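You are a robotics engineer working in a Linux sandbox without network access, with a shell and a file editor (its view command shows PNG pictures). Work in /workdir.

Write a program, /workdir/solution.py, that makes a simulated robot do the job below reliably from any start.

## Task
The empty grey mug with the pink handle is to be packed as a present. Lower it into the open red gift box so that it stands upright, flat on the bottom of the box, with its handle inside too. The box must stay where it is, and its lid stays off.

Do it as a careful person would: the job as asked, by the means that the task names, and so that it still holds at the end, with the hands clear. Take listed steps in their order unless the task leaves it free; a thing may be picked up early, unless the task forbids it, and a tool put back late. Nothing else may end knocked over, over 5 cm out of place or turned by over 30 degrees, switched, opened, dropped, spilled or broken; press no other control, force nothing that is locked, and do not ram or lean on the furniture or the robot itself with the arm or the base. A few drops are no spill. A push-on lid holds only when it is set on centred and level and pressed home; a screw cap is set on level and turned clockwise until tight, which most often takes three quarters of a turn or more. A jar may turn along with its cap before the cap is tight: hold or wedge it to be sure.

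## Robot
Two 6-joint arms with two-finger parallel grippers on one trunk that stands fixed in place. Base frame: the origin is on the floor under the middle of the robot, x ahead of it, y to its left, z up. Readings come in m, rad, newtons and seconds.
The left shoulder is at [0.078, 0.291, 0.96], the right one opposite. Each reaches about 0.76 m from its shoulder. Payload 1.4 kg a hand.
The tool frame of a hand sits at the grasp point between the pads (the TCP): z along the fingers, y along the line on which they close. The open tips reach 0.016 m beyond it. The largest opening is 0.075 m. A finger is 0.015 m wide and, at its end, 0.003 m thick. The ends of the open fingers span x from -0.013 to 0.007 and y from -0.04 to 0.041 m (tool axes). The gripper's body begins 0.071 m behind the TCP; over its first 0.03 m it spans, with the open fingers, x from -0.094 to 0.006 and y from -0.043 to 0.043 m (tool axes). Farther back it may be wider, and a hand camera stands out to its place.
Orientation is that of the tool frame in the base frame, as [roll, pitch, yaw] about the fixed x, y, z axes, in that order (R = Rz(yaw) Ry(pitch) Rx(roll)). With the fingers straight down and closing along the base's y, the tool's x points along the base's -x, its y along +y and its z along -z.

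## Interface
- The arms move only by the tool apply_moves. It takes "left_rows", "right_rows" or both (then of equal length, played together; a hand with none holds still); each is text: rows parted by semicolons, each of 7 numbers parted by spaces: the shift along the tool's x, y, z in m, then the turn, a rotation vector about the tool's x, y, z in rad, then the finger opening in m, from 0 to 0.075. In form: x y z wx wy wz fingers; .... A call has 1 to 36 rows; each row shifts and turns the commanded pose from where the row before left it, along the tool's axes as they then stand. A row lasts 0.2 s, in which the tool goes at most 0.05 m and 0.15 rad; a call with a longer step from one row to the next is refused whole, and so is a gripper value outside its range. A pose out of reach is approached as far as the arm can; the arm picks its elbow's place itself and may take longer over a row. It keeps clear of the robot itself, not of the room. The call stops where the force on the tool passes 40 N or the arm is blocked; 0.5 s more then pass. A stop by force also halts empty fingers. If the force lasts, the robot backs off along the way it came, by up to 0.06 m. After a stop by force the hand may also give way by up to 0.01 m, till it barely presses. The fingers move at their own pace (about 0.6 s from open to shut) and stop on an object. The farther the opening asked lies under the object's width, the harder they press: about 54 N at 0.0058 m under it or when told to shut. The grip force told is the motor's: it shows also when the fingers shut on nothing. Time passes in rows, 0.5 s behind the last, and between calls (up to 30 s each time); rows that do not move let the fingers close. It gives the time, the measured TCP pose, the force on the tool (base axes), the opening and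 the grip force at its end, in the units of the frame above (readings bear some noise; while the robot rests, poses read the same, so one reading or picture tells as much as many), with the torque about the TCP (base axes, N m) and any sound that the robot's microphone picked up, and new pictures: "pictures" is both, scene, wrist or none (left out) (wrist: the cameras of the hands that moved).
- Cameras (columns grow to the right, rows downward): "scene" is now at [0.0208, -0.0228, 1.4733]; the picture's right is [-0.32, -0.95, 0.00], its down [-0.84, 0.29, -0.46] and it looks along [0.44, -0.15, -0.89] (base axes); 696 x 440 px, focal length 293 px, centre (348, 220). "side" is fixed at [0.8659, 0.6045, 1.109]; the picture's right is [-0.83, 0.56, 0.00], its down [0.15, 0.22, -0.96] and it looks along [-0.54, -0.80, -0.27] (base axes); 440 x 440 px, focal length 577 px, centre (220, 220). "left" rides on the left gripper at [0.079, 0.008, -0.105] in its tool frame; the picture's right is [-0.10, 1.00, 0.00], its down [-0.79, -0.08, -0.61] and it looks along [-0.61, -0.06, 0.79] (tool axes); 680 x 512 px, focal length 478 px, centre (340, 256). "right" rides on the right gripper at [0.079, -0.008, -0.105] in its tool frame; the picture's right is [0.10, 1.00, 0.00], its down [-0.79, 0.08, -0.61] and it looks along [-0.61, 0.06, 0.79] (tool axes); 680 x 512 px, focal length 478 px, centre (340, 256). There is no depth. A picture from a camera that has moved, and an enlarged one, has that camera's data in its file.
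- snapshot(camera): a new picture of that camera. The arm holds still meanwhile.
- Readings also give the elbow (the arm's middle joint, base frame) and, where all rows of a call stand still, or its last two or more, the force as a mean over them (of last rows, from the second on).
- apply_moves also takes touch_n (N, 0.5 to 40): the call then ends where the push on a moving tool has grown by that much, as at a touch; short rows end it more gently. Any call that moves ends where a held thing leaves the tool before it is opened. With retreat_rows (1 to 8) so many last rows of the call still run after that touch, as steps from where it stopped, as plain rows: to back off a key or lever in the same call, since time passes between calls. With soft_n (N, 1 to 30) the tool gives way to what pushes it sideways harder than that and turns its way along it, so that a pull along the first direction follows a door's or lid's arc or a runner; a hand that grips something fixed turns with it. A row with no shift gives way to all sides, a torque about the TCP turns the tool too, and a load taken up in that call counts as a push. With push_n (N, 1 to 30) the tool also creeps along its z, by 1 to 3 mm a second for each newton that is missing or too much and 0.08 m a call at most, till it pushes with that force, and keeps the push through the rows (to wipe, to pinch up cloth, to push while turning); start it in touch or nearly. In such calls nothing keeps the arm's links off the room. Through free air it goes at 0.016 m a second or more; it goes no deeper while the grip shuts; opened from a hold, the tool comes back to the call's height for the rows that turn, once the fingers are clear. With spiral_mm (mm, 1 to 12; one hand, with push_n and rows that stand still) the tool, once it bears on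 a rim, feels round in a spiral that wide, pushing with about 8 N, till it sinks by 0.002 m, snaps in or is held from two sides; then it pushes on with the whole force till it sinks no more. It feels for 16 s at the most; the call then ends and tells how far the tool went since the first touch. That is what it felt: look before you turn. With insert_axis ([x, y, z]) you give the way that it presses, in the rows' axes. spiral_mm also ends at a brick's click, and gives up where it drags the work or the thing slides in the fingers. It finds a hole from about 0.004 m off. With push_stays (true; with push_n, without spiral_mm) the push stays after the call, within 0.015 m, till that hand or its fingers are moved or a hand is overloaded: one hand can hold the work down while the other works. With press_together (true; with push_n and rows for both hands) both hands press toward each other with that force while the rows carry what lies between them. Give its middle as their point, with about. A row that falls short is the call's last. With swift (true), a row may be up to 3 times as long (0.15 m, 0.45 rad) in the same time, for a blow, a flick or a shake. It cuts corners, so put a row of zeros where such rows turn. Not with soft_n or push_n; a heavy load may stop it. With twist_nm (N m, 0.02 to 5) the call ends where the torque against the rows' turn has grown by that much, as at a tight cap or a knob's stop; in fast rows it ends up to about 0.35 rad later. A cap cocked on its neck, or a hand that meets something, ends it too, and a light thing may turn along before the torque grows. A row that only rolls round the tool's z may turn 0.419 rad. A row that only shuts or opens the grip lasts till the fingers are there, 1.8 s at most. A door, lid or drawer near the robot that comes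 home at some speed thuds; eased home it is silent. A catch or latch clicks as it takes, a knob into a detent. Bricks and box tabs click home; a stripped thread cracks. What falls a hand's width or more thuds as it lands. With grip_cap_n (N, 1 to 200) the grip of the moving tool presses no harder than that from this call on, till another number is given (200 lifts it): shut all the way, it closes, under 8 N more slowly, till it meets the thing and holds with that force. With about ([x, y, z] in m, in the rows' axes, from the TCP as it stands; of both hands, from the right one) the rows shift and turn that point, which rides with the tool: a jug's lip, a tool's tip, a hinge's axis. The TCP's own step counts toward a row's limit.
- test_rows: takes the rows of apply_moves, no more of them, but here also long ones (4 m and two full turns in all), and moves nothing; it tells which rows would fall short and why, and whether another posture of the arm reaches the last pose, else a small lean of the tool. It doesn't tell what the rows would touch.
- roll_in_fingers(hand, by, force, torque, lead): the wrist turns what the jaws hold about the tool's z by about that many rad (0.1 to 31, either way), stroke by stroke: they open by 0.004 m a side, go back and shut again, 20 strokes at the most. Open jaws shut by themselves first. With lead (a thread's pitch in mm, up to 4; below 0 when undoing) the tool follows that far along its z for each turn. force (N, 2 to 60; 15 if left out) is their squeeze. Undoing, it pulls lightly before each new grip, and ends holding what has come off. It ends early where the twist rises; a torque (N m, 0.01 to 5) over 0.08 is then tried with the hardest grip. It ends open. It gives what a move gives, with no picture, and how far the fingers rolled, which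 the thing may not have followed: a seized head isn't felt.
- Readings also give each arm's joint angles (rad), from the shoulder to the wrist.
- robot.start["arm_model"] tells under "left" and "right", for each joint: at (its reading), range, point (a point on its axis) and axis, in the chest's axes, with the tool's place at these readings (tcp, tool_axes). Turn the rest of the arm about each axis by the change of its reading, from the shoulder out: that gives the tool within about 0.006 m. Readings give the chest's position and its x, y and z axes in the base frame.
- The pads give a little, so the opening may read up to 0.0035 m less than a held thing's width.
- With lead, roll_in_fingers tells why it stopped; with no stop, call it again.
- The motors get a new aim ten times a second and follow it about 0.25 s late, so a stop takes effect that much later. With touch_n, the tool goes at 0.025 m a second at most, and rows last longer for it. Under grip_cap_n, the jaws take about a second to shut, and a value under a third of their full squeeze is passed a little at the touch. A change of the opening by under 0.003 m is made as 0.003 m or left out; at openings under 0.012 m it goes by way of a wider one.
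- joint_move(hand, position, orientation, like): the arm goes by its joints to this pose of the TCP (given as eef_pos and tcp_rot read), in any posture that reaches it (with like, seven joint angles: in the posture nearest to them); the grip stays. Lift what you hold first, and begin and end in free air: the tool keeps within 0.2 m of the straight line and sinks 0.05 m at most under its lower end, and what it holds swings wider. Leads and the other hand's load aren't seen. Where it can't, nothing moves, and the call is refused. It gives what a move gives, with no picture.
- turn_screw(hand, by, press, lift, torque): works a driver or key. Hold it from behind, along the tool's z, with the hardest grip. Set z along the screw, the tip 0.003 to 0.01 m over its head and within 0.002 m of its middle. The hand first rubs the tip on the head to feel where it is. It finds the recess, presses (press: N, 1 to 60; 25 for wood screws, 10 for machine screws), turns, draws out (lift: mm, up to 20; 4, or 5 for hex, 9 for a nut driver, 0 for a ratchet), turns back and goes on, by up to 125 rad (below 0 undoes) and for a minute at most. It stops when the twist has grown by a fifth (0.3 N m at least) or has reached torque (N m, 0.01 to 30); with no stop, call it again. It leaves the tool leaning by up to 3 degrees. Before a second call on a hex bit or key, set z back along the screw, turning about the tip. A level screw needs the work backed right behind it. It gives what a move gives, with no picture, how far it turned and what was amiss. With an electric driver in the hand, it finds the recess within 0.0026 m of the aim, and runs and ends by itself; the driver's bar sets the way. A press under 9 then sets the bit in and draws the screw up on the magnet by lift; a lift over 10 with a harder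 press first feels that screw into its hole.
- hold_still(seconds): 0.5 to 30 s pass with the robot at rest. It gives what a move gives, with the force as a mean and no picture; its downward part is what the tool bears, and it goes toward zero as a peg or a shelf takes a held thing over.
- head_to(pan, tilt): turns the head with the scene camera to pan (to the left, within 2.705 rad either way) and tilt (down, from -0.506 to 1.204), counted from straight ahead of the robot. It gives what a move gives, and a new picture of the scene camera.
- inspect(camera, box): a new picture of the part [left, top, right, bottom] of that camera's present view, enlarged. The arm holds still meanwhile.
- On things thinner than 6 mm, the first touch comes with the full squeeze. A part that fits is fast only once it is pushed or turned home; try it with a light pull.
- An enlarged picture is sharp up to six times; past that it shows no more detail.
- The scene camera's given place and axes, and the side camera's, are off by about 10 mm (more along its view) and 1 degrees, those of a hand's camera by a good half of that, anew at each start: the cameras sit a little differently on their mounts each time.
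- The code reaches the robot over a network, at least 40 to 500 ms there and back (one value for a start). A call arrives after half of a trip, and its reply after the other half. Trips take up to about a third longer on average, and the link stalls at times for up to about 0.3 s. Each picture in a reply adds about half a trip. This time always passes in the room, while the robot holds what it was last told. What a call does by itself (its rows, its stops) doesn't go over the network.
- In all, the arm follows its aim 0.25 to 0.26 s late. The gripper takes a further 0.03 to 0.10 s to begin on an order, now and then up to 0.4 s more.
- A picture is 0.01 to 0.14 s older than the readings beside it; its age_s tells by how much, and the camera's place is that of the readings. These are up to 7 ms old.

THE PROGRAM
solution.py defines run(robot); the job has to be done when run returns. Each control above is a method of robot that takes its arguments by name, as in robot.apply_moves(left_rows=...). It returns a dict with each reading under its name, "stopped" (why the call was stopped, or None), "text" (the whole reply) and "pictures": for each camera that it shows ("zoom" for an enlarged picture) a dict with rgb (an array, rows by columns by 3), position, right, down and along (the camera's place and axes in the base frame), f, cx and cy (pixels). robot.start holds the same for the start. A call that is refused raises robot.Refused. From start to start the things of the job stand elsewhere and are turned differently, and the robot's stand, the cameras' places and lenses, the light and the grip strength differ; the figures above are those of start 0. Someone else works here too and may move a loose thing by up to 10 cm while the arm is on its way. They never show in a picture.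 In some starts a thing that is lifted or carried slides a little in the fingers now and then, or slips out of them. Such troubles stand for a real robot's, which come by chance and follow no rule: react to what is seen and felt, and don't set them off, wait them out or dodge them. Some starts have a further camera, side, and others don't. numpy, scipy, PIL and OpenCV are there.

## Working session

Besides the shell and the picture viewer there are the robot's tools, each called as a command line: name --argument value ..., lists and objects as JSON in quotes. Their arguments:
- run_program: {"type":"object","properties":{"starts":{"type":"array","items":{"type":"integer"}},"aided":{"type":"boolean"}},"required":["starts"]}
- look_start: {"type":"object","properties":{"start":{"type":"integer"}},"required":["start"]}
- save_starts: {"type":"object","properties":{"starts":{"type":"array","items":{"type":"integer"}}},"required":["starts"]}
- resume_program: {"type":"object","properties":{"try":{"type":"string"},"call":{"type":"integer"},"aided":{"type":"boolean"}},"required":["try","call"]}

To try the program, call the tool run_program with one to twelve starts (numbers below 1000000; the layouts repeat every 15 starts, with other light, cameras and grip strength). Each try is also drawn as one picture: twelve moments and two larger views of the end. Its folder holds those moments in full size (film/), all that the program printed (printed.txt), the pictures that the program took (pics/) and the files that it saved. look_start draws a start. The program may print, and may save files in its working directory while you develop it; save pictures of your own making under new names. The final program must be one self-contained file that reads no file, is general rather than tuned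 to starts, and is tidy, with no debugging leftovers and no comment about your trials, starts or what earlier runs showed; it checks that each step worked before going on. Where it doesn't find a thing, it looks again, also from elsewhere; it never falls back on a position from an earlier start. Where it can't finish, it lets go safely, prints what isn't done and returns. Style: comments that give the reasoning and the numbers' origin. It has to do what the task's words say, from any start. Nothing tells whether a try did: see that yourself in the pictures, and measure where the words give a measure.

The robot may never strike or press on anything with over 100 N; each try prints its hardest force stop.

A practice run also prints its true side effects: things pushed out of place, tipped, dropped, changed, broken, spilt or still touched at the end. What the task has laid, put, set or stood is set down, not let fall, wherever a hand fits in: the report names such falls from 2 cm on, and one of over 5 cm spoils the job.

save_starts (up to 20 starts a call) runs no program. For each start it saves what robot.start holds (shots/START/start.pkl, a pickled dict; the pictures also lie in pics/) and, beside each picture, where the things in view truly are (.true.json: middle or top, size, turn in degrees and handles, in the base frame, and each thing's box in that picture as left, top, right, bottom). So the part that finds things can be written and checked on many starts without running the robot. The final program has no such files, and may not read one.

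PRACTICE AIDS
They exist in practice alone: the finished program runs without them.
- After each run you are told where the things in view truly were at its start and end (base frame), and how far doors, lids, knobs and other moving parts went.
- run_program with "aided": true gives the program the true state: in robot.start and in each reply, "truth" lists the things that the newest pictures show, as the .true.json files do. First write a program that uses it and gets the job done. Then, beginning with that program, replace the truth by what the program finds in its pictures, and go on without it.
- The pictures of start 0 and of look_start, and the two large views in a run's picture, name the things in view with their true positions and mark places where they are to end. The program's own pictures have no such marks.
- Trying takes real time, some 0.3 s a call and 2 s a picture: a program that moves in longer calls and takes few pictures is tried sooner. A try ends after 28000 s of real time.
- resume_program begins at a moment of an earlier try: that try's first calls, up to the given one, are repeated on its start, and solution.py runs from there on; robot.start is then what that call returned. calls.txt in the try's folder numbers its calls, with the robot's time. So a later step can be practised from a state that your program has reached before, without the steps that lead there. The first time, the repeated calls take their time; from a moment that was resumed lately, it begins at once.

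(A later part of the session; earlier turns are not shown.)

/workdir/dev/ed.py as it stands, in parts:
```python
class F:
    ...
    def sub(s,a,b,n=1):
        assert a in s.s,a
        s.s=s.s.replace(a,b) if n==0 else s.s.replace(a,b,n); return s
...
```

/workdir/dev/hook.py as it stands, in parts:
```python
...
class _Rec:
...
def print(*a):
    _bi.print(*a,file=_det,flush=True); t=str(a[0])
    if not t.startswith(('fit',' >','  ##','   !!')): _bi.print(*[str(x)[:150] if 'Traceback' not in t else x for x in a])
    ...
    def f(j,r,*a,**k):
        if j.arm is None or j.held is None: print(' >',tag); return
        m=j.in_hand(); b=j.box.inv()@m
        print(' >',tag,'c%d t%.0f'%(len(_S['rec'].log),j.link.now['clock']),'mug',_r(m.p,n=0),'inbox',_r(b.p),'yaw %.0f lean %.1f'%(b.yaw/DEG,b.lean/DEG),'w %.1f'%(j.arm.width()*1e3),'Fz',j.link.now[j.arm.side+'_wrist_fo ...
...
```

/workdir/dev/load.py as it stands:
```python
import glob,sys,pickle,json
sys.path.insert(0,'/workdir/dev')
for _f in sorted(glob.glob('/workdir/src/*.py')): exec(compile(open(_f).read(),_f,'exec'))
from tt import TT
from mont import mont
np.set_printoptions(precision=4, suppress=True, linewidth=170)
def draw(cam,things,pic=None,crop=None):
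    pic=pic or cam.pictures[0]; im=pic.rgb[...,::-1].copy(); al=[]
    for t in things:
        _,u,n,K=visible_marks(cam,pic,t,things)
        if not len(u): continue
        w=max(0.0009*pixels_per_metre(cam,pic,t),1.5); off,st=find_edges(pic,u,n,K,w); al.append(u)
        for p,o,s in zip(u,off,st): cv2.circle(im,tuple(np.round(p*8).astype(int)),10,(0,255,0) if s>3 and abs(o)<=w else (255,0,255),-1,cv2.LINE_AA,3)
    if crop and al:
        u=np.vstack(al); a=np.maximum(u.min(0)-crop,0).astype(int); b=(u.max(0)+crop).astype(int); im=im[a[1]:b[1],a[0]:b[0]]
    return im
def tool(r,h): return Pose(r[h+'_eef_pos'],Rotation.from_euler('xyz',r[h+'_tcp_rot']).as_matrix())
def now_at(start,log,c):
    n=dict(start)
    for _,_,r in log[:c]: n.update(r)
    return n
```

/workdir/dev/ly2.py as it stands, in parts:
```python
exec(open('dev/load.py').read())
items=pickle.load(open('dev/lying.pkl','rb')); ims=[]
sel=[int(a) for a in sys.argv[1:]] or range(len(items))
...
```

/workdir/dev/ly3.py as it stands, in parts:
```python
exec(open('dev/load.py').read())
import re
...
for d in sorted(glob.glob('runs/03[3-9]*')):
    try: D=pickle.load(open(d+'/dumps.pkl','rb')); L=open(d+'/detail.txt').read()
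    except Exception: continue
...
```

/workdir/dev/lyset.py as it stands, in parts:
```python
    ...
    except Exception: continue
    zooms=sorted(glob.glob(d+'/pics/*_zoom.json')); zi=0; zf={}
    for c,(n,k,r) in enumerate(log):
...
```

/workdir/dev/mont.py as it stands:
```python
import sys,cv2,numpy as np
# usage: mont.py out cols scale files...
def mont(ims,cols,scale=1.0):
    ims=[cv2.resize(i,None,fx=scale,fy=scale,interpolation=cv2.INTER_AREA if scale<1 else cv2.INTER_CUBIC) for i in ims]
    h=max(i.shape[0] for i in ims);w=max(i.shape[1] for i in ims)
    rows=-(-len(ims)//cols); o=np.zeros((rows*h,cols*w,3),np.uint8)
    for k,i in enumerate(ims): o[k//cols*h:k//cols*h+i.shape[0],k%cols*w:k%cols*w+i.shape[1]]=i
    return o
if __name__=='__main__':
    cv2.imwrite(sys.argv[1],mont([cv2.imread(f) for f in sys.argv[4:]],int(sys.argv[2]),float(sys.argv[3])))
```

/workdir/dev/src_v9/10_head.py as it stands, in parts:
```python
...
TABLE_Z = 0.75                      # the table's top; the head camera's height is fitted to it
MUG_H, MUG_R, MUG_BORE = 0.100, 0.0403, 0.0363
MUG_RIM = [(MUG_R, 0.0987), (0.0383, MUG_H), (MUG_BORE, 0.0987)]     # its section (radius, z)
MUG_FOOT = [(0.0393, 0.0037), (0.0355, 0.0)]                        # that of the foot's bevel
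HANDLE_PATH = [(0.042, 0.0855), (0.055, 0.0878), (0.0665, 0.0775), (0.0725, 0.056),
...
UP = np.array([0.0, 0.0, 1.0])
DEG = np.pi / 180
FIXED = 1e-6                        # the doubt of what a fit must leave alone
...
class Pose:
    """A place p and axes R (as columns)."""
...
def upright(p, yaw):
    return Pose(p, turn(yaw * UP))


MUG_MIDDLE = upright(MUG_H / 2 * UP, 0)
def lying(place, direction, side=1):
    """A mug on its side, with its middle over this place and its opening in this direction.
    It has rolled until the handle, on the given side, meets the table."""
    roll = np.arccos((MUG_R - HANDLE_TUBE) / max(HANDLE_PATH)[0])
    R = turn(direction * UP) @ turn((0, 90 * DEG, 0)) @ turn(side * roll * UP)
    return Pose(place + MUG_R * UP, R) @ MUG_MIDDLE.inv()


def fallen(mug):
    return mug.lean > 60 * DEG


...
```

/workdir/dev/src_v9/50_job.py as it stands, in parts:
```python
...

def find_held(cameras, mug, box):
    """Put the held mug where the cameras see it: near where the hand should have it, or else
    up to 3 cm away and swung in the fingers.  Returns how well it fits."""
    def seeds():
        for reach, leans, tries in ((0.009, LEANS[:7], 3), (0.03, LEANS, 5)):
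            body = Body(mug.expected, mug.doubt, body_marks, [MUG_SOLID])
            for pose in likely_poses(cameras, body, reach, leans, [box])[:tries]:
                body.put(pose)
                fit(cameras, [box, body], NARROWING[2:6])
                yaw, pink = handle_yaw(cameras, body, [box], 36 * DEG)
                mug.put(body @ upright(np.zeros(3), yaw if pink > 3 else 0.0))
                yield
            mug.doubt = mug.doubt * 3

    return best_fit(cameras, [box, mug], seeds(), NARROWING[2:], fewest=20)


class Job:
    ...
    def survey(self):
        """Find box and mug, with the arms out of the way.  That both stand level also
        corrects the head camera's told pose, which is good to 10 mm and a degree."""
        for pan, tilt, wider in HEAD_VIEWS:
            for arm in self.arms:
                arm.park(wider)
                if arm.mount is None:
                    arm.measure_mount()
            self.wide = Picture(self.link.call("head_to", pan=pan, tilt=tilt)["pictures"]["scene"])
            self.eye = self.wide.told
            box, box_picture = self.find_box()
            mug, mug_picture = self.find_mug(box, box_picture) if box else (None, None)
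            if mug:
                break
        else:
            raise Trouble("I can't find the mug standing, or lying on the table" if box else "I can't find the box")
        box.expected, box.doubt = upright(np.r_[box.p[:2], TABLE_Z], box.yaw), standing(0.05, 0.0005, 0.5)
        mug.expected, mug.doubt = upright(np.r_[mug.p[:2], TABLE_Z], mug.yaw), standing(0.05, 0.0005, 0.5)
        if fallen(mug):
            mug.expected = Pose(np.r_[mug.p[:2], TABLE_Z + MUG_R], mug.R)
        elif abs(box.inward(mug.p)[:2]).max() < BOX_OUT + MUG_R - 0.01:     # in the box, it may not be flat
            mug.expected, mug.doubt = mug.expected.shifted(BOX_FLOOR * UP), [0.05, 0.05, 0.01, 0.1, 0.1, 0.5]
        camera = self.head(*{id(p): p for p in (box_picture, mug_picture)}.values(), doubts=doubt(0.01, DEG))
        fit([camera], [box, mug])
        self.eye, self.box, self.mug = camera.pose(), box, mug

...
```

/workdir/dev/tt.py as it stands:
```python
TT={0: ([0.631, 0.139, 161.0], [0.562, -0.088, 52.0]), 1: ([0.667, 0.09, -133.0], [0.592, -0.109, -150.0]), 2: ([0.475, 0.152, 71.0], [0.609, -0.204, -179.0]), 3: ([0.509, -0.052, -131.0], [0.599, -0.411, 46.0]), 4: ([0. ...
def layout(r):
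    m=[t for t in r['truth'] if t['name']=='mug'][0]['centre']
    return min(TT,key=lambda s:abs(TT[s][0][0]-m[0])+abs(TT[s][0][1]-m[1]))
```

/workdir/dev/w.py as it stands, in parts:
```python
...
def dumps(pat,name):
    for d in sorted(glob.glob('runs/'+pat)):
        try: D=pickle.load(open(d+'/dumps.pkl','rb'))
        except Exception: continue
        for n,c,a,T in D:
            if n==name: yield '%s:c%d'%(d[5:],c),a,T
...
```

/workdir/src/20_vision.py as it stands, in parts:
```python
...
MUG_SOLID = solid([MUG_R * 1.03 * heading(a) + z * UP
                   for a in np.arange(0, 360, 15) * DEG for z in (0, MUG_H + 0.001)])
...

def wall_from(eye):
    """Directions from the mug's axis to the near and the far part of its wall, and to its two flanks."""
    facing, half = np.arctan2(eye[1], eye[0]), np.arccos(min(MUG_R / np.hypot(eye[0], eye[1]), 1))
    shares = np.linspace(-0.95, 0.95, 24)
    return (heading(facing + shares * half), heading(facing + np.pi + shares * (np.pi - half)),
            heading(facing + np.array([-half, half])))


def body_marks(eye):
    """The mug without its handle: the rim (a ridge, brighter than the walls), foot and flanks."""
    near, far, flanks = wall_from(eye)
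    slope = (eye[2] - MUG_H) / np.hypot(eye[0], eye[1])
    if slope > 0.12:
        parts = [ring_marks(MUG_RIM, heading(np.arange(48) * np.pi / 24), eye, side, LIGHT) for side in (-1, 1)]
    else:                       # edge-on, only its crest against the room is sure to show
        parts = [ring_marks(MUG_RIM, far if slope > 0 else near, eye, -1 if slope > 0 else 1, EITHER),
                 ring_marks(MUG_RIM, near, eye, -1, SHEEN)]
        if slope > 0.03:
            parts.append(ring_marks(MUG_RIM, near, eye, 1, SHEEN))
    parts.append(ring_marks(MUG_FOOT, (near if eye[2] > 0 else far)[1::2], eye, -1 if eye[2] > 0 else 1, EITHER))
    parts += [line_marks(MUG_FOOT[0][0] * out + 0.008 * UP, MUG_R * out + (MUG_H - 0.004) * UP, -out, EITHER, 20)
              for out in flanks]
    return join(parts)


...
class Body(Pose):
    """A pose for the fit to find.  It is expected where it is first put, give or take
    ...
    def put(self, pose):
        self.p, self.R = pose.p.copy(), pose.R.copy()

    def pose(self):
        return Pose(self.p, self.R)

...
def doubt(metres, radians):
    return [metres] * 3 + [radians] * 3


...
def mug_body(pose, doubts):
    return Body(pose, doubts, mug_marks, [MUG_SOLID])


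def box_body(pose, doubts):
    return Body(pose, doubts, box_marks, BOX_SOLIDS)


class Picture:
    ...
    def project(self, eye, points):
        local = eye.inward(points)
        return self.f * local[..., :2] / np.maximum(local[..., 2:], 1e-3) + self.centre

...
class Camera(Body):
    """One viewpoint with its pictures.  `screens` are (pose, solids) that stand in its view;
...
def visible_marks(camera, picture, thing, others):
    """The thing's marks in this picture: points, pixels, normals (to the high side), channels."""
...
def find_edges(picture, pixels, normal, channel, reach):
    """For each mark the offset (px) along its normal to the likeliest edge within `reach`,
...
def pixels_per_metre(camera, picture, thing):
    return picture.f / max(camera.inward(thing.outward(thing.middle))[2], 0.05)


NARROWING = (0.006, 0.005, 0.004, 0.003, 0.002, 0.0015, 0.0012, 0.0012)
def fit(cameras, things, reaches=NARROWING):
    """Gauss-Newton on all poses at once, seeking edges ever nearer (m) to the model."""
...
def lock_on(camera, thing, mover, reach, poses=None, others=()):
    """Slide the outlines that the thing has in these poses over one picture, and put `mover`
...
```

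View /workdir/dev/o.jpg

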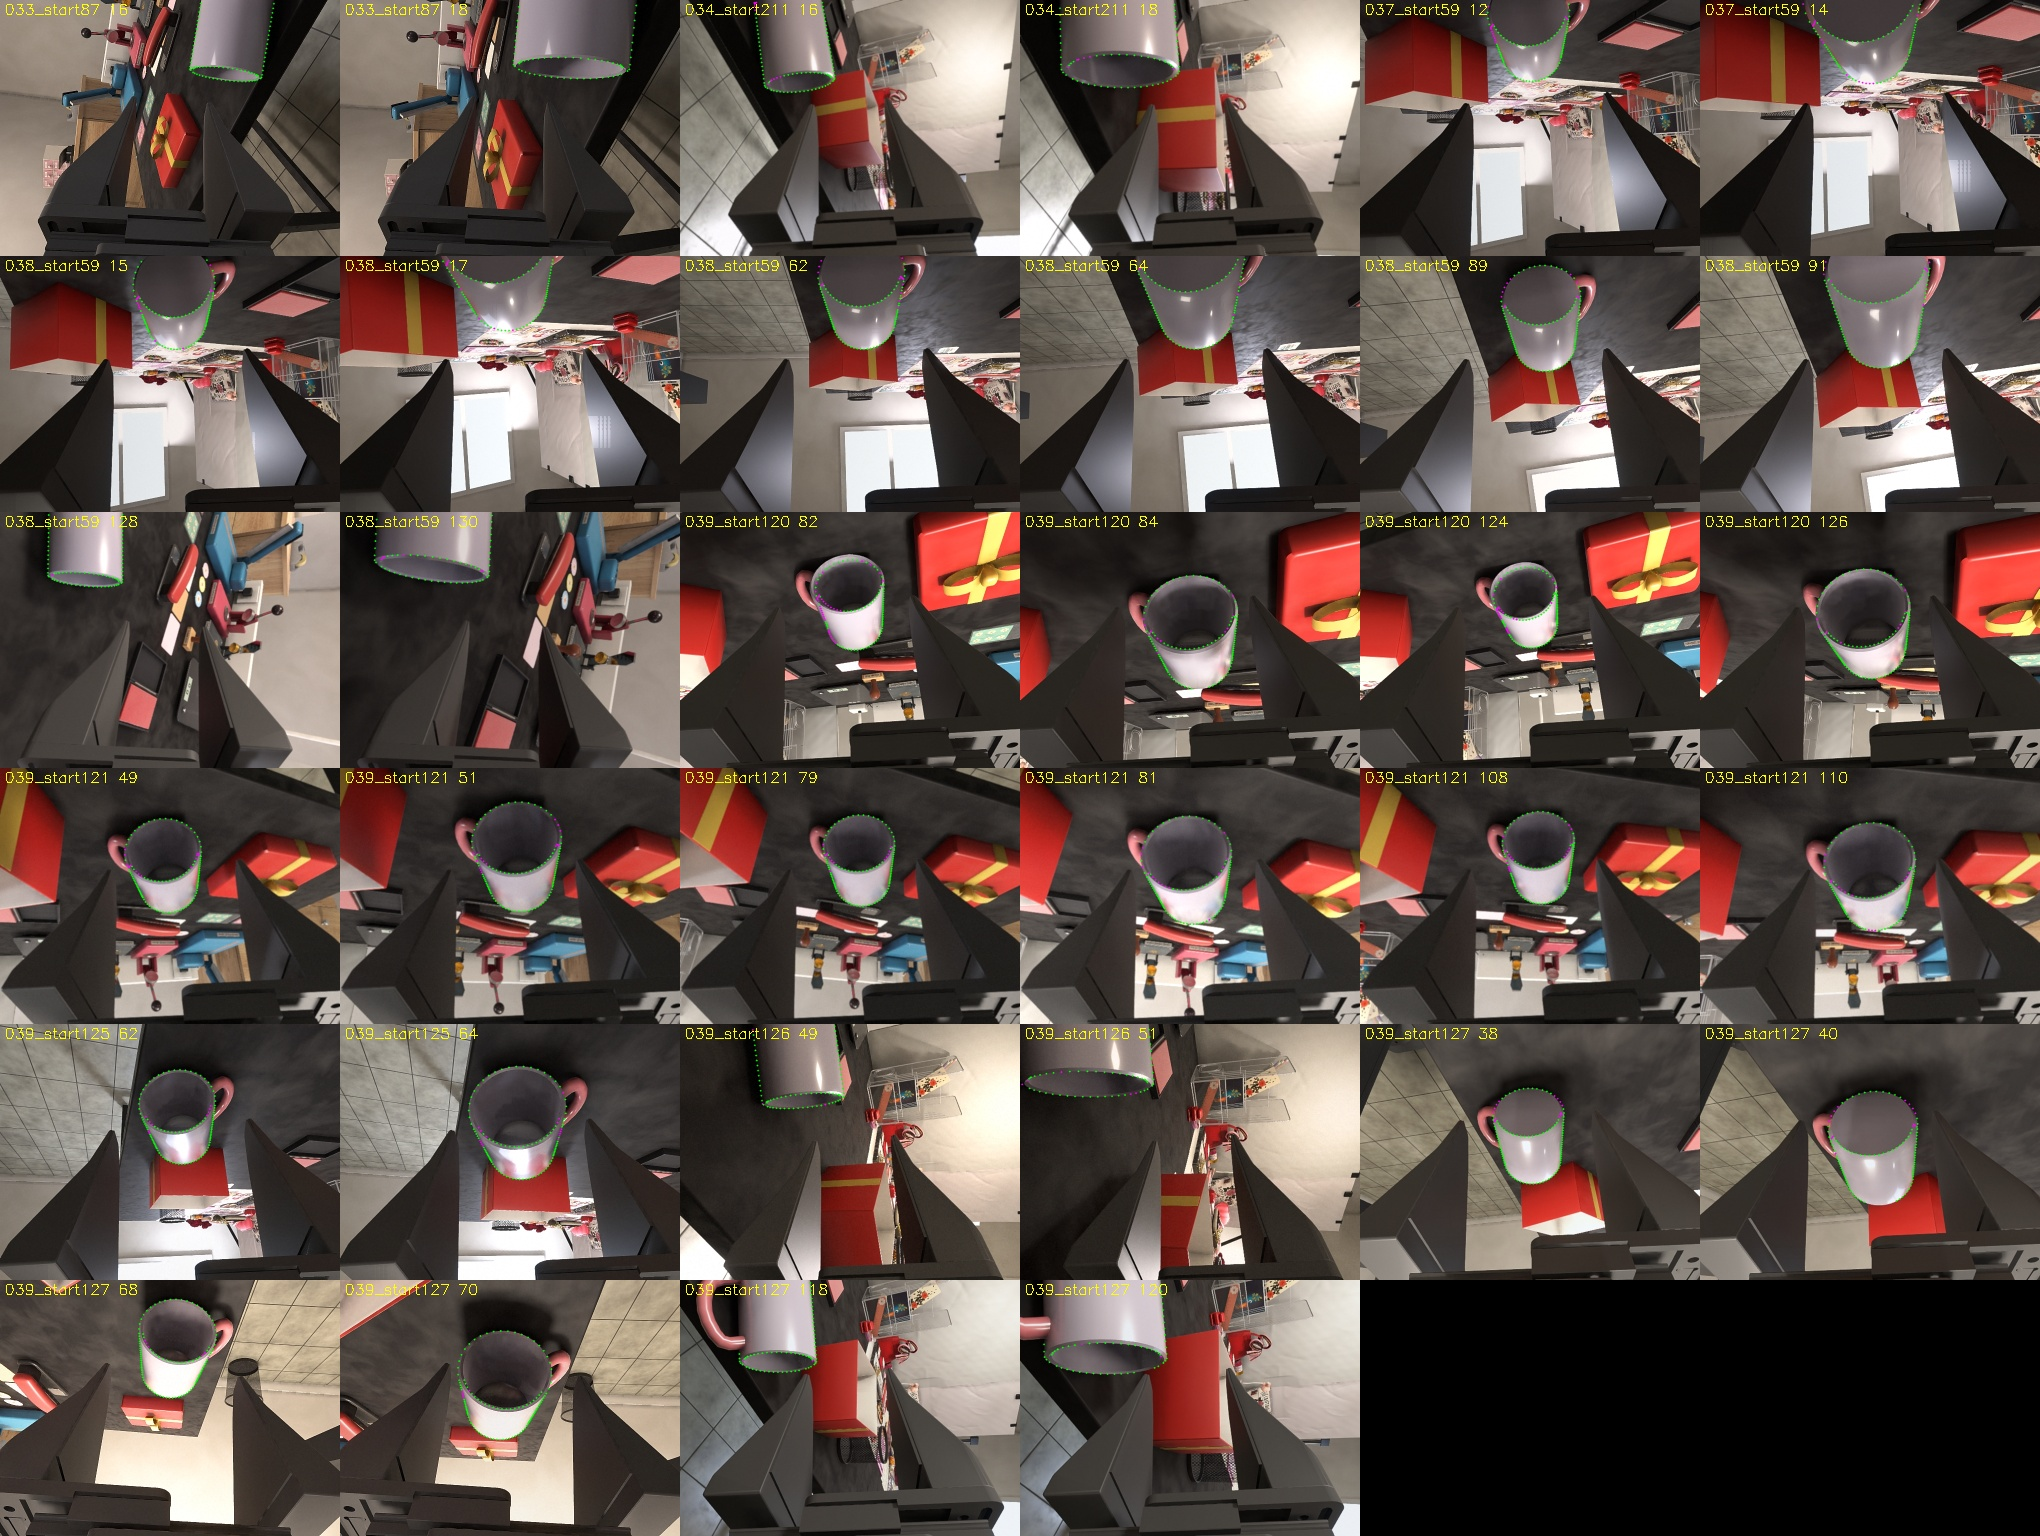

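```bash
cd /workdir && python3 - <<'E'
import sys; sys.path.insert(0,'dev')
from ed import F
with F('src/20_vision.py') as f:
    f.sub("def wall_from(eye):","def wall_from(eye, count):")
    f.sub("np.linspace(-0.95, 0.95, 24)\n","np.linspace(-0.95, 0.95, count)\n")
    f.sub("near, far, flanks = wall_from(eye)\n    slope = (eye[2] - MUG_H)","near, far, flanks = wall_from(eye, 24)\n    slope = (eye[2] - MUG_H)")
    f.sub("near, far, flanks = wall_from(eye)\n","near, far, flanks = wall_from(eye, 32)\n")
E
python3 dev/ly2.py | awk '{print $1,$8,$9,$11}' | tr '\n' ';'; python3 dev/ly2.py 2 9 >/dev/null
```

```text
0 OK 0.96/144 0.76/144;2 OK 0.86/112 0.86/112;3 OK 0.95/144 0.77/144;4 OK 0.90/144 0.69/144;5 OK 0.99/112 0.80/112;6 OK 0.99/112 0.84/112;7 OK 0.97/144 0.67/112;8 OK 0.90/136 0.81/144;9 OK 0.90/112 0.83/112;10 OK 0.99/136 0.86/144;11 OK 0.99/136 0.85/144;12 OK 0.96/136 0.88/144;13 OK 0.96/136 0.88/144;14 OK 0.92/144 0.78/144;15 OK 0.96/112 0.82/112;16 OK 0.96/112 0.86/112;17 OK 0.88/136 0.60/144;18 OK 0.95/144 0.83/144;19 OK 0.96/144 0.82/144;20 OK 0.90/144 0.72/144;
```

View /workdir/dev/o.jpg

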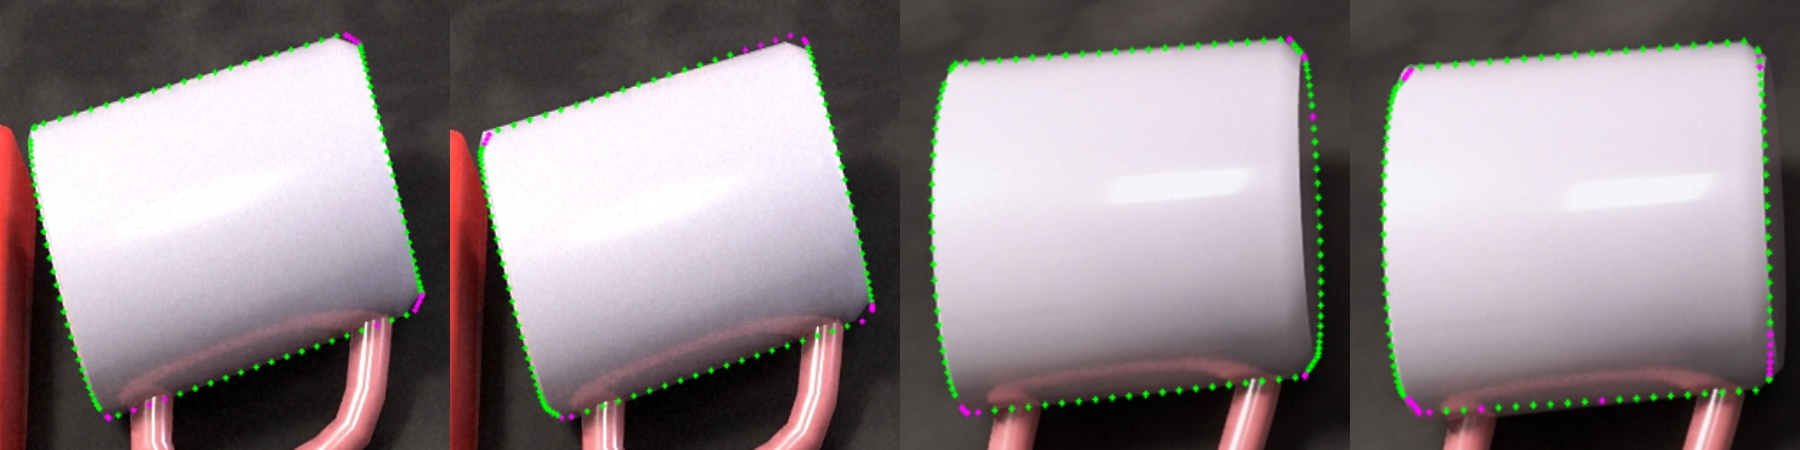

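```bash
cd /workdir && cat > dev/ly4.py <<'E'
exec(open('dev/load.py').read())
from scipy.optimize import minimize
items=pickle.load(open('dev/lying.pkl','rb')); S=[]
for i,it in enumerate(items):
    if i==1: continue
    P=Picture(it['zoom']); camera=Camera(P.told,doubt(FIXED,FIXED),[P]); c=np.array(it['T']['mug']['centre']); g=np.r_[c[:2],TABLE_Z]
    mug=Body(upright(g,0),[0.03,0.03,0.015,0.02,0.02,0.3],lying_marks,[MUG_SOLID],MUG_MIDDLE.p)
    lock_on(camera,mug,mug,0.045,[lying(g,it['opening']+d*DEG) for d in (-3,0,3)]); mug.expected=mug.pose(); fit([camera],[mug],(0.006,)+NARROWING); S.append((camera,mug,mug.pose()))
def cost(x):
    MUG_FOOT[:]=[(x[0]/1e3,x[1]/1e3),(x[2]/1e3,0.0)]; e=[]
    for cam,mug,p in S:
        mug.put(p); fit([cam],[mug],(0.0015,0.0012)); P=cam.pictures[0]
        _,u,n,K=visible_marks(cam,P,mug,[]); s=pixels_per_metre(cam,P,mug); off,sl=find_edges(P,u,n,K,0.0015*s)
        e.append(np.where(sl>3,np.minimum(abs(off)/s*1e3,1.2),1.2).mean())
    return np.mean(e)
print(cost([39.3,3.7,35.5]))
r=minimize(cost,[39.3,4.5,35.0],method='Nelder-Mead',options=dict(maxfev=90,initial_simplex=[[39.3,4.5,35],[38.5,4.5,35],[39.3,5.5,35],[39.3,4.5,34]])); print(r.x,r.fun)
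E
python3 dev/ly4.py
```

```text
0.1999374474383674
[39.2864  5.6886 35.4575] 0.1383307517291078
```

```bash
cd /workdir && cat > dev/ly5.py <<'E'
exec(open('dev/load.py').read())
from PIL import Image
import re
def pic(f):
    d=json.load(open(f)); d['rgb']=np.array(Image.open(f[:-4]+'png').convert('RGB')); return d
S=[];H=[]
for d in sorted(glob.glob('runs/040*')+glob.glob('runs/032*')):
    m=re.search(r'c(\d+) survey \|.*?\|.*? p(\[.*?\])',open(d+'/detail.txt').read()); p=np.array(eval(m[2]))/1e3
    for f in sorted(glob.glob(d+'/pics/*_zoom.json'))[1:3]:
        P=Picture(pic(f))
        if np.linalg.norm(P.project(P.told,p+0.05*UP)-P.size/2)<80:
            cam=Camera(P.told,doubt(FIXED,FIXED),[P]); mug=Body(upright(p,0),[0.03,0.03,0.015,0.02,0.02,FIXED],body_marks); lock_on(cam,mug,mug,0.03); fit([cam],[mug],(0.006,)+NARROWING); S.append((cam,mug,mug.pose())); break
    for name,c,a,_ in pickle.load(open(d+'/dumps.pkl','rb')):
        if name=='find_held' and len(a[0][1])>1 and len(H)<60:
            cams=[Camera(Pose(k[1],k[2]),k[3],[Picture(p) for p in k[4]],[(Pose(p,R),s) for p,R,s in k[5]],k[6] and (Pose(k[6][0],k[6][1]),k[6][2])) for k in a[0][1]]
            mug=mug_body(Pose(a[1][1],a[1][2]),a[1][3]); box=box_body(Pose(a[2][1],a[2][2]),a[2][3])
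            if mug.p[2]>0.86 and find_held(cams,mug,box)>0.75: H.append((cams,mug,box,mug.pose()))
def res(cam,mug,others=()):
    P=cam.pictures[0]; pts,u,n,K=visible_marks(cam,P,mug,others); s=pixels_per_metre(cam,P,mug); off,sl=find_edges(P,u,n,K,max(2,0.0015*s))
    return np.where(sl>3,np.minimum(abs(off)/s*1e3,1.2),1.2).mean()
for z in (0.0037,0.0047,0.0057):
    MUG_FOOT[0]=(0.0393,z); e=[];sh=[];e2=[];sh2=[]
    for cam,mug,p in S: mug.put(p); fit([cam],[mug],NARROWING[3:]); e.append(res(cam,mug)); sh.append(mug.p-p.p)
    for cams,mug,box,p in H: mug.put(p); fit(cams,[box,mug],NARROWING[3:]); e2.append([res(c,mug,[box]) for c in cams]); sh2.append(mug.p-p.p)
    print(z,len(S),np.mean(e).round(3),np.mean(sh,0)*1e3,len(H),np.mean(e2,0).round(3),np.mean(sh2,0)*1e3)
E
python3 dev/ly5.py
```

```text
0.0037 24 0.19 [-0.1882 -0.0363  0.1504] 51 [0.41  0.505] [ 0.0074 -0.0227 -0.0217]
0.0047 24 0.163 [-0.4573 -0.0769  0.3752] 51 [0.391 0.499] [-0.1451  0.0424 -0.0604]
0.0057 24 0.147 [-1.3211 -0.2388  1.062 ] 51 [0.394 0.496] [-0.285   0.083  -0.1186]
```

```bash
cd /workdir && sed -i 's/MUG_FOOT = \[(0.0393, 0.0037)/MUG_FOOT = [(0.0393, 0.0056)/' src/10_head.py && python3 dev/ly2.py | awk '{print $1,$8,$9,$11}' | tr '\n' ';' && ./build.sh
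```

```text
0 OK 1.00/144 0.78/144;2 OK 0.93/112 0.88/112;3 OK 0.99/144 0.76/144;4 OK 0.94/144 0.70/144;5 OK 1.00/112 0.86/112;6 OK 1.00/112 0.85/112;7 OK 1.00/144 0.58/112;8 OK 0.95/136 0.73/144;9 OK 0.94/112 0.85/112;10 OK 0.99/136 0.81/144;11 OK 1.00/136 0.78/144;12 OK 0.97/136 0.85/144;13 OK 0.98/136 0.83/144;14 OK 0.96/144 0.73/144;15 OK 1.00/112 0.84/112;16 OK 0.98/112 0.87/112;17 OK 0.92/136 0.58/144;18 OK 0.99/112 0.82/144;19 OK 1.00/112 0.85/112;20 OK 0.94/144 0.72/144;
```

resume_program --try "039_start121" --call 34 --aided true

```text
start 121: the program ran to its end; ended at 233 s after 141 calls; force stops 0; side effects: none; picture: runs/041_start121/film.png
truly, at the start (base frame, m): mug middle [0.667, 0.09, 0.8], turned -133.0 degrees; gift box top [0.592, -0.109, 0.754], turned -150.0 degrees; box lid middle [0.64, 0.28, 0.776], turned -90.0 degrees; gift box middle [0.592, -0.109, 0.798], turned -150.0 degrees
truly, at the end (base frame, m): mug middle [0.6, -0.119, 0.804], turned -35.0 degrees
truly, parts that move: stapler arm turns from 0 (shut) to 9 (open) degrees: -0 at the start, -0 to -0 on the way, -0 at the end; ink pad lid turns from 0 (shut) to 180 (open) degrees: 180 at the start, 180 to 180 on the way, 180 at the end
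lying at [644.0, 115.0, 750.0] opening -153 handle -63 cost 4.9 left tilt 52 y_up 24 to [614.0, 85.0, 750.0] 0s
Starting over: the left arm was stopped (stopped in row 2 (left hand): the held thing left the tool; the commanded pose is now the measured one).
Done: the mug stands in the box, handle inside, and the hands are clear.
But the box is 15 mm from where it stood at first.
calls 141 cpu 10
```

resume_program --try "039_start120" --call 95 --aided true

```text
start 120: the program ran to its end; ended at 321 s after 130 calls; force stops 0; side effects: none; picture: runs/042_start120/film.png
truly, at the start (base frame, m): mug middle [0.631, 0.139, 0.8], turned 161.0 degrees; gift box top [0.562, -0.088, 0.754], turned 52.0 degrees; box lid middle [0.59, 0.33, 0.776], turned -90.0 degrees; gift box middle [0.562, -0.088, 0.798], turned 52.0 degrees; pen pot middle [0.59, -0.356, 0.799], turned -90.0 degrees
truly, at the end (base frame, m): mug middle [0.559, -0.087, 0.804], turned 170.0 degrees; gift box top [0.562, -0.088, 0.754], turned 52.0 degrees; pen pot middle [0.59, -0.356, 0.799], turned -90.0 degrees; box lid middle [0.59, 0.33, 0.776], turned -90.0 degrees
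truly, parts that move: stapler arm turns from 0 (shut) to 9 (open) degrees: -0 at the start, -0 to -0 on the way, -0 at the end; ink pad lid turns from 0 (shut) to 180 (open) degrees: 180 at the start, 180 to 180 on the way, 180 at the end
lying at [580.0, 169.0, 750.0] opening 170 handle -100 cost 2.3 right tilt 48 y_up 8 to [535.0, 94.0, 750.0] 0s
Starting over: the mug is no longer where it was.
Done: the mug stands in the box, handle inside, and the hands are clear.
But the box is 17 mm from where it stood at first.
calls 130 cpu 13
```

```bash
cd /workdir && for r in 041_start121 042_start120; do grep -v 'find_fallen_mug\|find_box\|find_mug\|mount\|watch\|steer' runs/$r/detail.txt | cut -c1-230; done
```

```text
fit018 c12 survey | 0.83/160 p[605.3, -92.2, 749.5] y31 l0.0 d[11.6, 3.4, -0.5] | 0.98/207 p[688.4, 137.8, 790.8] y-63 l90.0 d[16.7, 3.9, 0.5] | cam[-1.0, -0.0, -10.0] [0.3, -1.3, -0.0]
 > survey packed False ('mug', [0.637, 0.089, 0.776], -65.0, 89, 0.704)
lying at [644.0, 115.0, 750.0] opening -153 handle -63 cost 4.9 left tilt 52 y_up 24 to [614.0, 85.0, 750.0] 0s
fit019 c18 locate_hand | 0.87/127 | cam[2.0, -0.0, -5.0] [3.4, -2.5, 1.4]
fit020 c20 locate_hand | 0.91/88 | cam[4.0, 7.0, 1.0] [-0.2, -0.3, -0.2]
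 > approach c20 t69 mug [634.0, 157.0, 831.0] inbox [151.4, 199.6, 81.8] yaw -89 lean 92.2 w 45.2 Fz 4.3 spare 225 TRUE mug [637.0, 89.0] y-65 tilt 89 foot -46 box [592.0, -109.0] y-150 clear -146
 > pinch c25 t76 mug [688.0, 138.0, 791.0] inbox [188.8, 155.4, 41.3] yaw -94 lean 90.0 w 7.6 Fz 1.8 spare 171 off [114.8, 77.7, -32.3] TRUE mug [638.0, 89.0] y-67 tilt 88 foot -45 box [592.0, -109.0] y-150 clear -146
 > lift c26 t79 mug [691.0, 135.0, 808.0] inbox [189.4, 151.7, 58.0] yaw -94 lean 89.4 w 7.6 Fz -6.4 spare 171 TRUE mug [640.0, 86.0] y-68 tilt 88 foot -31 box [592.0, -109.0] y-150 clear -142
 > carry c28 t81 mug [688.0, 138.0, 846.0] inbox [188.7, 156.0, 96.6] yaw -94 lean 89.5 w 7.6 Fz -8.1 spare 176 off [-0.4, 0.5, 5.4] TRUE mug [637.0, 88.0] y-68 tilt 88 foot 7 box [592.0, -109.0] y-150 clear -145
 > let_go c49 t111 mug [611.0, 86.0, 778.0] inbox [96.0, 150.2, 28.4] yaw -57 lean 1.3 w 19.6 Fz -3.5 spare 93 TRUE mug [628.0, 58.0] y-46 tilt 0 foot 0 box [592.0, -109.0] y-150 clear -123
fit024 c55 survey | 1.00/173 p[594.9, -98.7, 749.1] y31 l0.0 d[1.3, -3.0, -0.9] | 0.96/278 p[614.3, 79.6, 750.9] y-26 l0.0 d[3.4, -3.0, 0.9] | cam[-0.0, 0.0, 2.0] [-0.3, -0.1, 0.0]
 > survey packed False ('mug', [0.628, 0.058, 0.8], -46.0, 0, 0.75)
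 > plan cost 11.6 left side 1 tilt 60 swing -20 handle 16 play 12.2
fit025 c59 locate_hand | 0.95/105 | cam[-4.0, -1.0, 11.0] [-2.6, -0.2, -1.1]
fit026 c61 locate_hand | 0.89/107 | cam[-3.0, -0.0, 2.0] [0.2, 0.0, 0.4]
 > approach c61 t129 mug [572.0, 80.0, 800.0] inbox [72.5, 165.1, 51.0] yaw -57 lean 3.5 w 45.6 Fz 0.7 spare 109 TRUE mug [628.0, 58.0] y-46 tilt 0 foot 0 box [592.0, -109.0] y-150 clear -123
 > rise at [-15.0, 0.0] to box 179 -> 178 gap 39/57 room 99/99 spare 61 -> gap 46/57 room 84/99 spare 73
 > pinch c67 t136 mug [614.0, 80.0, 751.0] inbox [108.8, 142.6, 1.9] yaw -57 lean 0.0 w 8.4 Fz 2.5 spare 94 off [-26.6, -24.9, -136.1] TRUE mug [629.0, 57.0] y-43 tilt 0 foot 0 box [592.0, -109.0] y-150 clear -122
 > lift c68 t139 mug [611.0, 84.0, 756.0] inbox [107.9, 148.0, 7.4] yaw -56 lean 1.3 w 8.2 Fz -5.2 spare 93 TRUE mug [627.0, 61.0] y-42 tilt 1 foot 1 box [592.0, -109.0] y-150 clear -126
   !! 69 apply_moves stopped in row 2 (left hand): the held thing left the tool; the commanded pose is now the measured one ['stopped in row 2 (left hand): the held thing left the tool; the commanded pose is now the measured one']
  ## carry trouble: the left arm was stopped (stopped in row 2 (left hand): the held thing left the tool; the commanded pose is now the measured one)
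Starting over: the left arm was stopped (stopped in row 2 (left hand): the held thing left the tool; the commanded pose is now the measured one).
fit030 c75 survey | 1.00/167 p[594.5, -97.8, 749.1] y31 l0.0 d[0.9, -2.1, -0.9] | 0.98/246 p[617.7, 95.5, 750.9] y-20 l0.0 d[3.1, -2.2, 0.9] | cam[-0.0, 0.0, 2.0] [-0.2, -0.1, 0.0]
 > survey packed False ('mug', [0.632, 0.074, 0.8], -41.0, 0, 0.75)
 > plan cost 12.4 left side 1 tilt 60 swing -16 handle 16 play 12.2
fit031 c79 locate_hand | 1.00/113 | cam[1.0, 0.0, 0.0] [0.0, 0.0, 0.2]
fit032 c81 locate_hand | 0.85/108 | cam[-2.0, -0.0, -0.0] [-0.0, -0.1, 0.3]
 > approach c81 t159 mug [577.0, 92.0, 797.0] inbox [82.6, 171.7, 47.8] yaw -52 lean 3.6 w 45.0 Fz 0.6 spare 115 TRUE mug [632.0, 74.0] y-41 tilt 0 foot 0 box [592.0, -109.0] y-150 clear -135
 > rise at [-15.0, -15.0] to box 195 -> 178 gap 50/70 room 103/81 spare 69 -> gap 44/58 room 87/96 spare 76
 > pinch c86 t166 mug [618.0, 95.0, 751.0] inbox [119.5, 153.6, 1.7] yaw -51 lean 0.0 w 8.4 Fz 2.1 spare 102 off [-24.1, -27.3, -136.1] TRUE mug [634.0, 73.0] y-38 tilt 0 foot 0 box [592.0, -109.0] y-150 clear -132
 > lift c87 t168 mug [614.0, 99.0, 757.0] inbox [118.2, 158.6, 7.7] yaw -51 lean 1.0 w 8.2 Fz -6.5 spare 102 TRUE mug [631.0, 77.0] y-37 tilt 2 foot 1 box [592.0, -109.0] y-150 clear -137
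 > carry c89 t170 mug [607.0, 85.0, 780.0] inbox [104.9, 149.7, 30.5] yaw -52 lean 0.7 w 8.2 Fz -3.3 spare 102 off [4.4, 4.1, 3.8] TRUE mug [624.0, 64.0] y-39 tilt 2 foot 24 box [592.0, -109.0] y-150 clear -130
 > carry c92 t176 mug [584.0, -90.0, 902.0] inbox [-4.8, 11.8, 152.6] yaw -49 lean 1.9 w 7.2 Fz -7.1 spare 30 off [0.8, 3.2, 20.4] TRUE mug [606.0, -113.0] y-34 tilt 7 foot 138 box [592.0, -109.0] y-150 clear 3
 > let_go c135 t218 mug [576.0, -91.0, 787.0] inbox [-12.4, 15.3, 38.3] yaw -44 lean 2.5 w 20.2 Fz -2.2 spare 37 TRUE mug [600.0, -119.0] y-35 tilt 0 foot 4 box [592.0, -109.0] y-150 clear 9
fit042 c141 survey | 1.00/124 p[590.7, -96.8, 750.0] y31 l0.0 d[-3.0, -1.1, -0.0] | 0.99/131 p[579.4, -95.6, 759.3] y-14 l0.7 d[-3.0, -1.1, 5.3] | cam[0.0, 0.0, 7.0] [-0.1, 0.2, 0.0]
 > survey packed True ('mug', [0.6, -0.119, 0.804], -35.0, 0, 0.754)
Done: the mug stands in the box, handle inside, and the hands are clear.
But the box is 15 mm from where it stood at first.
calls 141 cpu 10
fit018 c12 survey | 0.85/124 p[549.4, -88.2, 749.9] y52 l0.0 d[13.2, -5.2, -0.1] | 0.96/136 p[629.1, 160.3, 790.4] y-100 l90.0 d[13.8, -5.2, 0.1] | cam[-1.0, 0.0, -20.0] [-0.5, -1.2, 0.0]
 > survey packed False ('mug', [0.595, 0.16, 0.776], -101.0, 89, 0.704)
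lying at [580.0, 169.0, 750.0] opening 170 handle -100 cost 2.3 right tilt 48 y_up 8 to [535.0, 94.0, 750.0] 0s
fit019 c18 locate_hand | 0.91/87 | cam[-16.0, 6.0, -3.0] [-0.6, -1.1, 0.3]
fit020 c20 locate_hand | 0.89/79 | cam[-3.0, -7.0, -6.0] [1.5, -0.3, -0.2]
 > approach c20 t146 mug [579.0, 132.0, 824.0] inbox [192.3, 110.6, 74.3] yaw -155 lean 91.3 w 45.0 Fz 5.2 spare 109 TRUE mug [595.0, 160.0] y-101 tilt 89 foot -46 box [562.0, -88.0] y52 clear -211
 > pinch c25 t154 mug [629.0, 160.0, 790.0] inbox [245.5, 88.5, 40.5] yaw -152 lean 90.0 w 6.6 Fz 3.8 spare 61 off [135.0, -30.2, -35.7] TRUE mug [596.0, 158.0] y-100 tilt 89 foot -45 box [562.0, -88.0] y52 clear -209
 > lift c26 t157 mug [629.0, 162.0, 801.0] inbox [246.6, 90.0, 51.3] yaw -152 lean 89.7 w 6.6 Fz -8.5 spare 62 TRUE mug [596.0, 159.0] y-100 tilt 89 foot -38 box [562.0, -88.0] y52 clear -210
 > carry c28 t159 mug [628.0, 160.0, 844.0] inbox [244.1, 89.0, 93.8] yaw -152 lean 89.6 w 6.6 Fz -8.2 spare 71 off [-1.3, -0.8, 3.3] TRUE mug [595.0, 158.0] y-100 tilt 88 foot 5 box [562.0, -88.0] y52 clear -209
 > let_go c48 t192 mug [532.0, 93.0, 786.0] inbox [133.3, 124.5, 36.2] yaw 131 lean 1.2 w 20.3 Fz -3.6 spare 31 TRUE mug [539.0, 113.0] y162 tilt 0 foot 0 box [562.0, -88.0] y52 clear -130
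fit024 c54 survey | 1.00/163 p[537.7, -82.1, 749.3] y52 l0.0 d[1.5, 0.9, -0.7] | 0.81/274 p[531.4, 111.4, 750.7] y-178 l0.0 d[4.2, 0.8, 0.7] | cam[-0.0, -0.0, -11.0] [0.1, -0.2, -0.0]
 > survey packed False ('mug', [0.539, 0.113, 0.8], 162.0, 0, 0.75)
 > plan cost 7.3 left side -1 tilt 56 swing -16 handle -140 play 12.4
  ## approach trouble: the mug is no longer where it was
Starting over: the mug is no longer where it was.
fit028 c63 survey | 0.99/124 p[539.8, -83.5, 749.3] y52 l0.0 d[3.5, -0.5, -0.7] | 0.88/191 p[560.2, 160.5, 750.7] y177 l0.0 d[6.0, -0.5, 0.7] | cam[-0.0, 0.0, -14.0] [-0.1, -0.4, 0.0]
 > survey packed False ('mug', [0.568, 0.166, 0.8], 156.0, 0, 0.75)
 > plan cost 8.5 left side -1 tilt 56 swing -28 handle -140 play 12.7
fit029 c67 locate_hand | 1.00/112 | cam[-16.0, 7.0, -1.0] [0.9, 0.9, -1.8]
fit030 c69 locate_hand | 0.87/103 | cam[-5.0, -3.0, 0.0] [0.3, 0.1, 1.1]
 > approach c69 t231 mug [549.0, 196.0, 790.0] inbox [226.8, 163.5, 41.0] yaw 125 lean 4.5 w 45.0 Fz 0.6 spare 151 TRUE mug [568.0, 166.0] y156 tilt 0 foot 0 box [562.0, -88.0] y52 clear -188
 > rise at [45.0, -45.0] to box 245 -> 210 gap 101/62 room 87/93 spare 122 -> gap 90/53 room 133/138 spare 72
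 > pinch c73 t237 mug [560.0, 161.0, 751.0] inbox [205.5, 133.1, 1.3] yaw 124 lean 0.0 w 8.2 Fz 2.6 spare 165 off [23.1, 28.1, -136.9] TRUE mug [569.0, 166.0] y155 tilt 0 foot 0 box [562.0, -88.0] y52 clear -188
 > lift c74 t239 mug [556.0, 163.0, 758.0] inbox [204.4, 138.1, 8.8] yaw 125 lean 1.0 w 7.8 Fz -5.4 spare 164 TRUE mug [564.0, 165.0] y155 tilt 3 foot 2 box [562.0, -88.0] y52 clear -184
 > carry c76 t242 mug [611.0, 116.0, 795.0] inbox [201.4, 65.6, 45.7] yaw 122 lean 1.1 w 7.8 Fz -3.1 spare 102 off [5.9, 0.4, 19.3] TRUE mug [619.0, 122.0] y152 tilt 2 foot 38 box [562.0, -88.0] y52 clear -183
 > carry c79 t248 mug [552.0, -80.0, 901.0] inbox [9.8, -7.6, 151.3] yaw 132 lean 2.3 w 7.8 Fz -7.1 spare 30 off [0.2, 2.6, 19.1] TRUE mug [559.0, -77.0] y161 tilt 2 foot 141 box [562.0, -88.0] y52 clear 8
 > let_go c124 t305 mug [547.0, -78.0, 788.0] inbox [9.0, -2.8, 38.4] yaw 135 lean 2.1 w 19.8 Fz -2.2 spare 34 TRUE mug [559.0, -87.0] y170 tilt 0 foot 4 box [562.0, -88.0] y52 clear 8
fit040 c130 survey | 1.00/124 p[534.4, -79.4, 750.0] y52 l0.0 d[-1.7, 3.6, 0.0] | 0.93/161 p[544.0, -80.0, 759.3] y-170 l1.0 d[-1.8, 3.5, 5.3] | cam[0.0, -0.0, -7.0] [0.3, 0.1, -0.0]
 > survey packed True ('mug', [0.559, -0.087, 0.804], 170.0, 0, 0.754)
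Done: the mug stands in the box, handle inside, and the hands are clear.
But the box is 17 mm from where it stood at first.
calls 130 cpu 13
```

```bash
cd /workdir && python3 - <<'E'
import sys; sys.path.insert(0,'dev')
from ed import F
with F('src/50_job.py') as f:
    f.sub('''        if fallen(mug):
            mug.expected = Pose(np.r_[mug.p[:2], TABLE_Z + MUG_R], mug.R)
''','''        if fallen(mug):                 # its wall tapers, so its axis is level only within a degree
            mug.expected = Pose(np.r_[mug.p[:2], TABLE_Z + MUG_R - 0.001], mug.R)
            mug.doubt = [0.05, 0.05, 0.001, DEG, DEG, 0.5]
''')
E
cat dev/cov3.py; ls runs/039_start12[05]/lying*
```

```text
import sys; A=sys.argv[:]; sys.argv=sys.argv[:1]
exec(open('dev/cov.py').read())
res=[]
for s,m,box,t in cases(int(A[1])):
    d=opening_of(m)/DEG; txt='%2d %s dir %4.0f gap %3.0f |'%(s,np.round(place_of(m)[:2]*1e3),d,gap_to_box(m.outward(WHOLE_MUG),box)*1e3); t0=time.time(); k=0
    while True:
        c,a,held,stood=best_righting(arms,m,box,t)
        if c>COMFORTABLE and k<3:
            c2,a2,h2,laid=best_turning(arms,m,box,t)
            if c2+3<min(c,NO_WAY):
                txt+=' (%.0f) turn %.0f %s t%.0f -> %.0f by %.0f |'%(c,c2,a2.side[0],np.arccos(-(m@h2.inv()).R[2,2])/DEG,opening_of(laid)/DEG,np.linalg.norm(place_of(laid)-place_of(m))*1e3); m=laid; k+=1; continue
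        txt+=' right %.0f %s'%(c,a and a.side[0]); break
    res.append((d,c,k,txt+' %.1fs'%(time.time()-t0)))
for r in sorted(res):
    if r[2]>int(A[2]) or r[1]>=NO_WAY: print(r[3])
print('covered',np.mean([r[1]<NO_WAY for r in res]),'turns',np.bincount([r[2] for r in res]))
runs/039_start120/lying228.pkl
runs/039_start120/lying246.pkl
runs/039_start120/lying262.pkl
runs/039_start120/lying278.pkl
runs/039_start125/lying046.pkl
runs/039_start125/lying062.pkl
runs/039_start125/lying078.pkl
```

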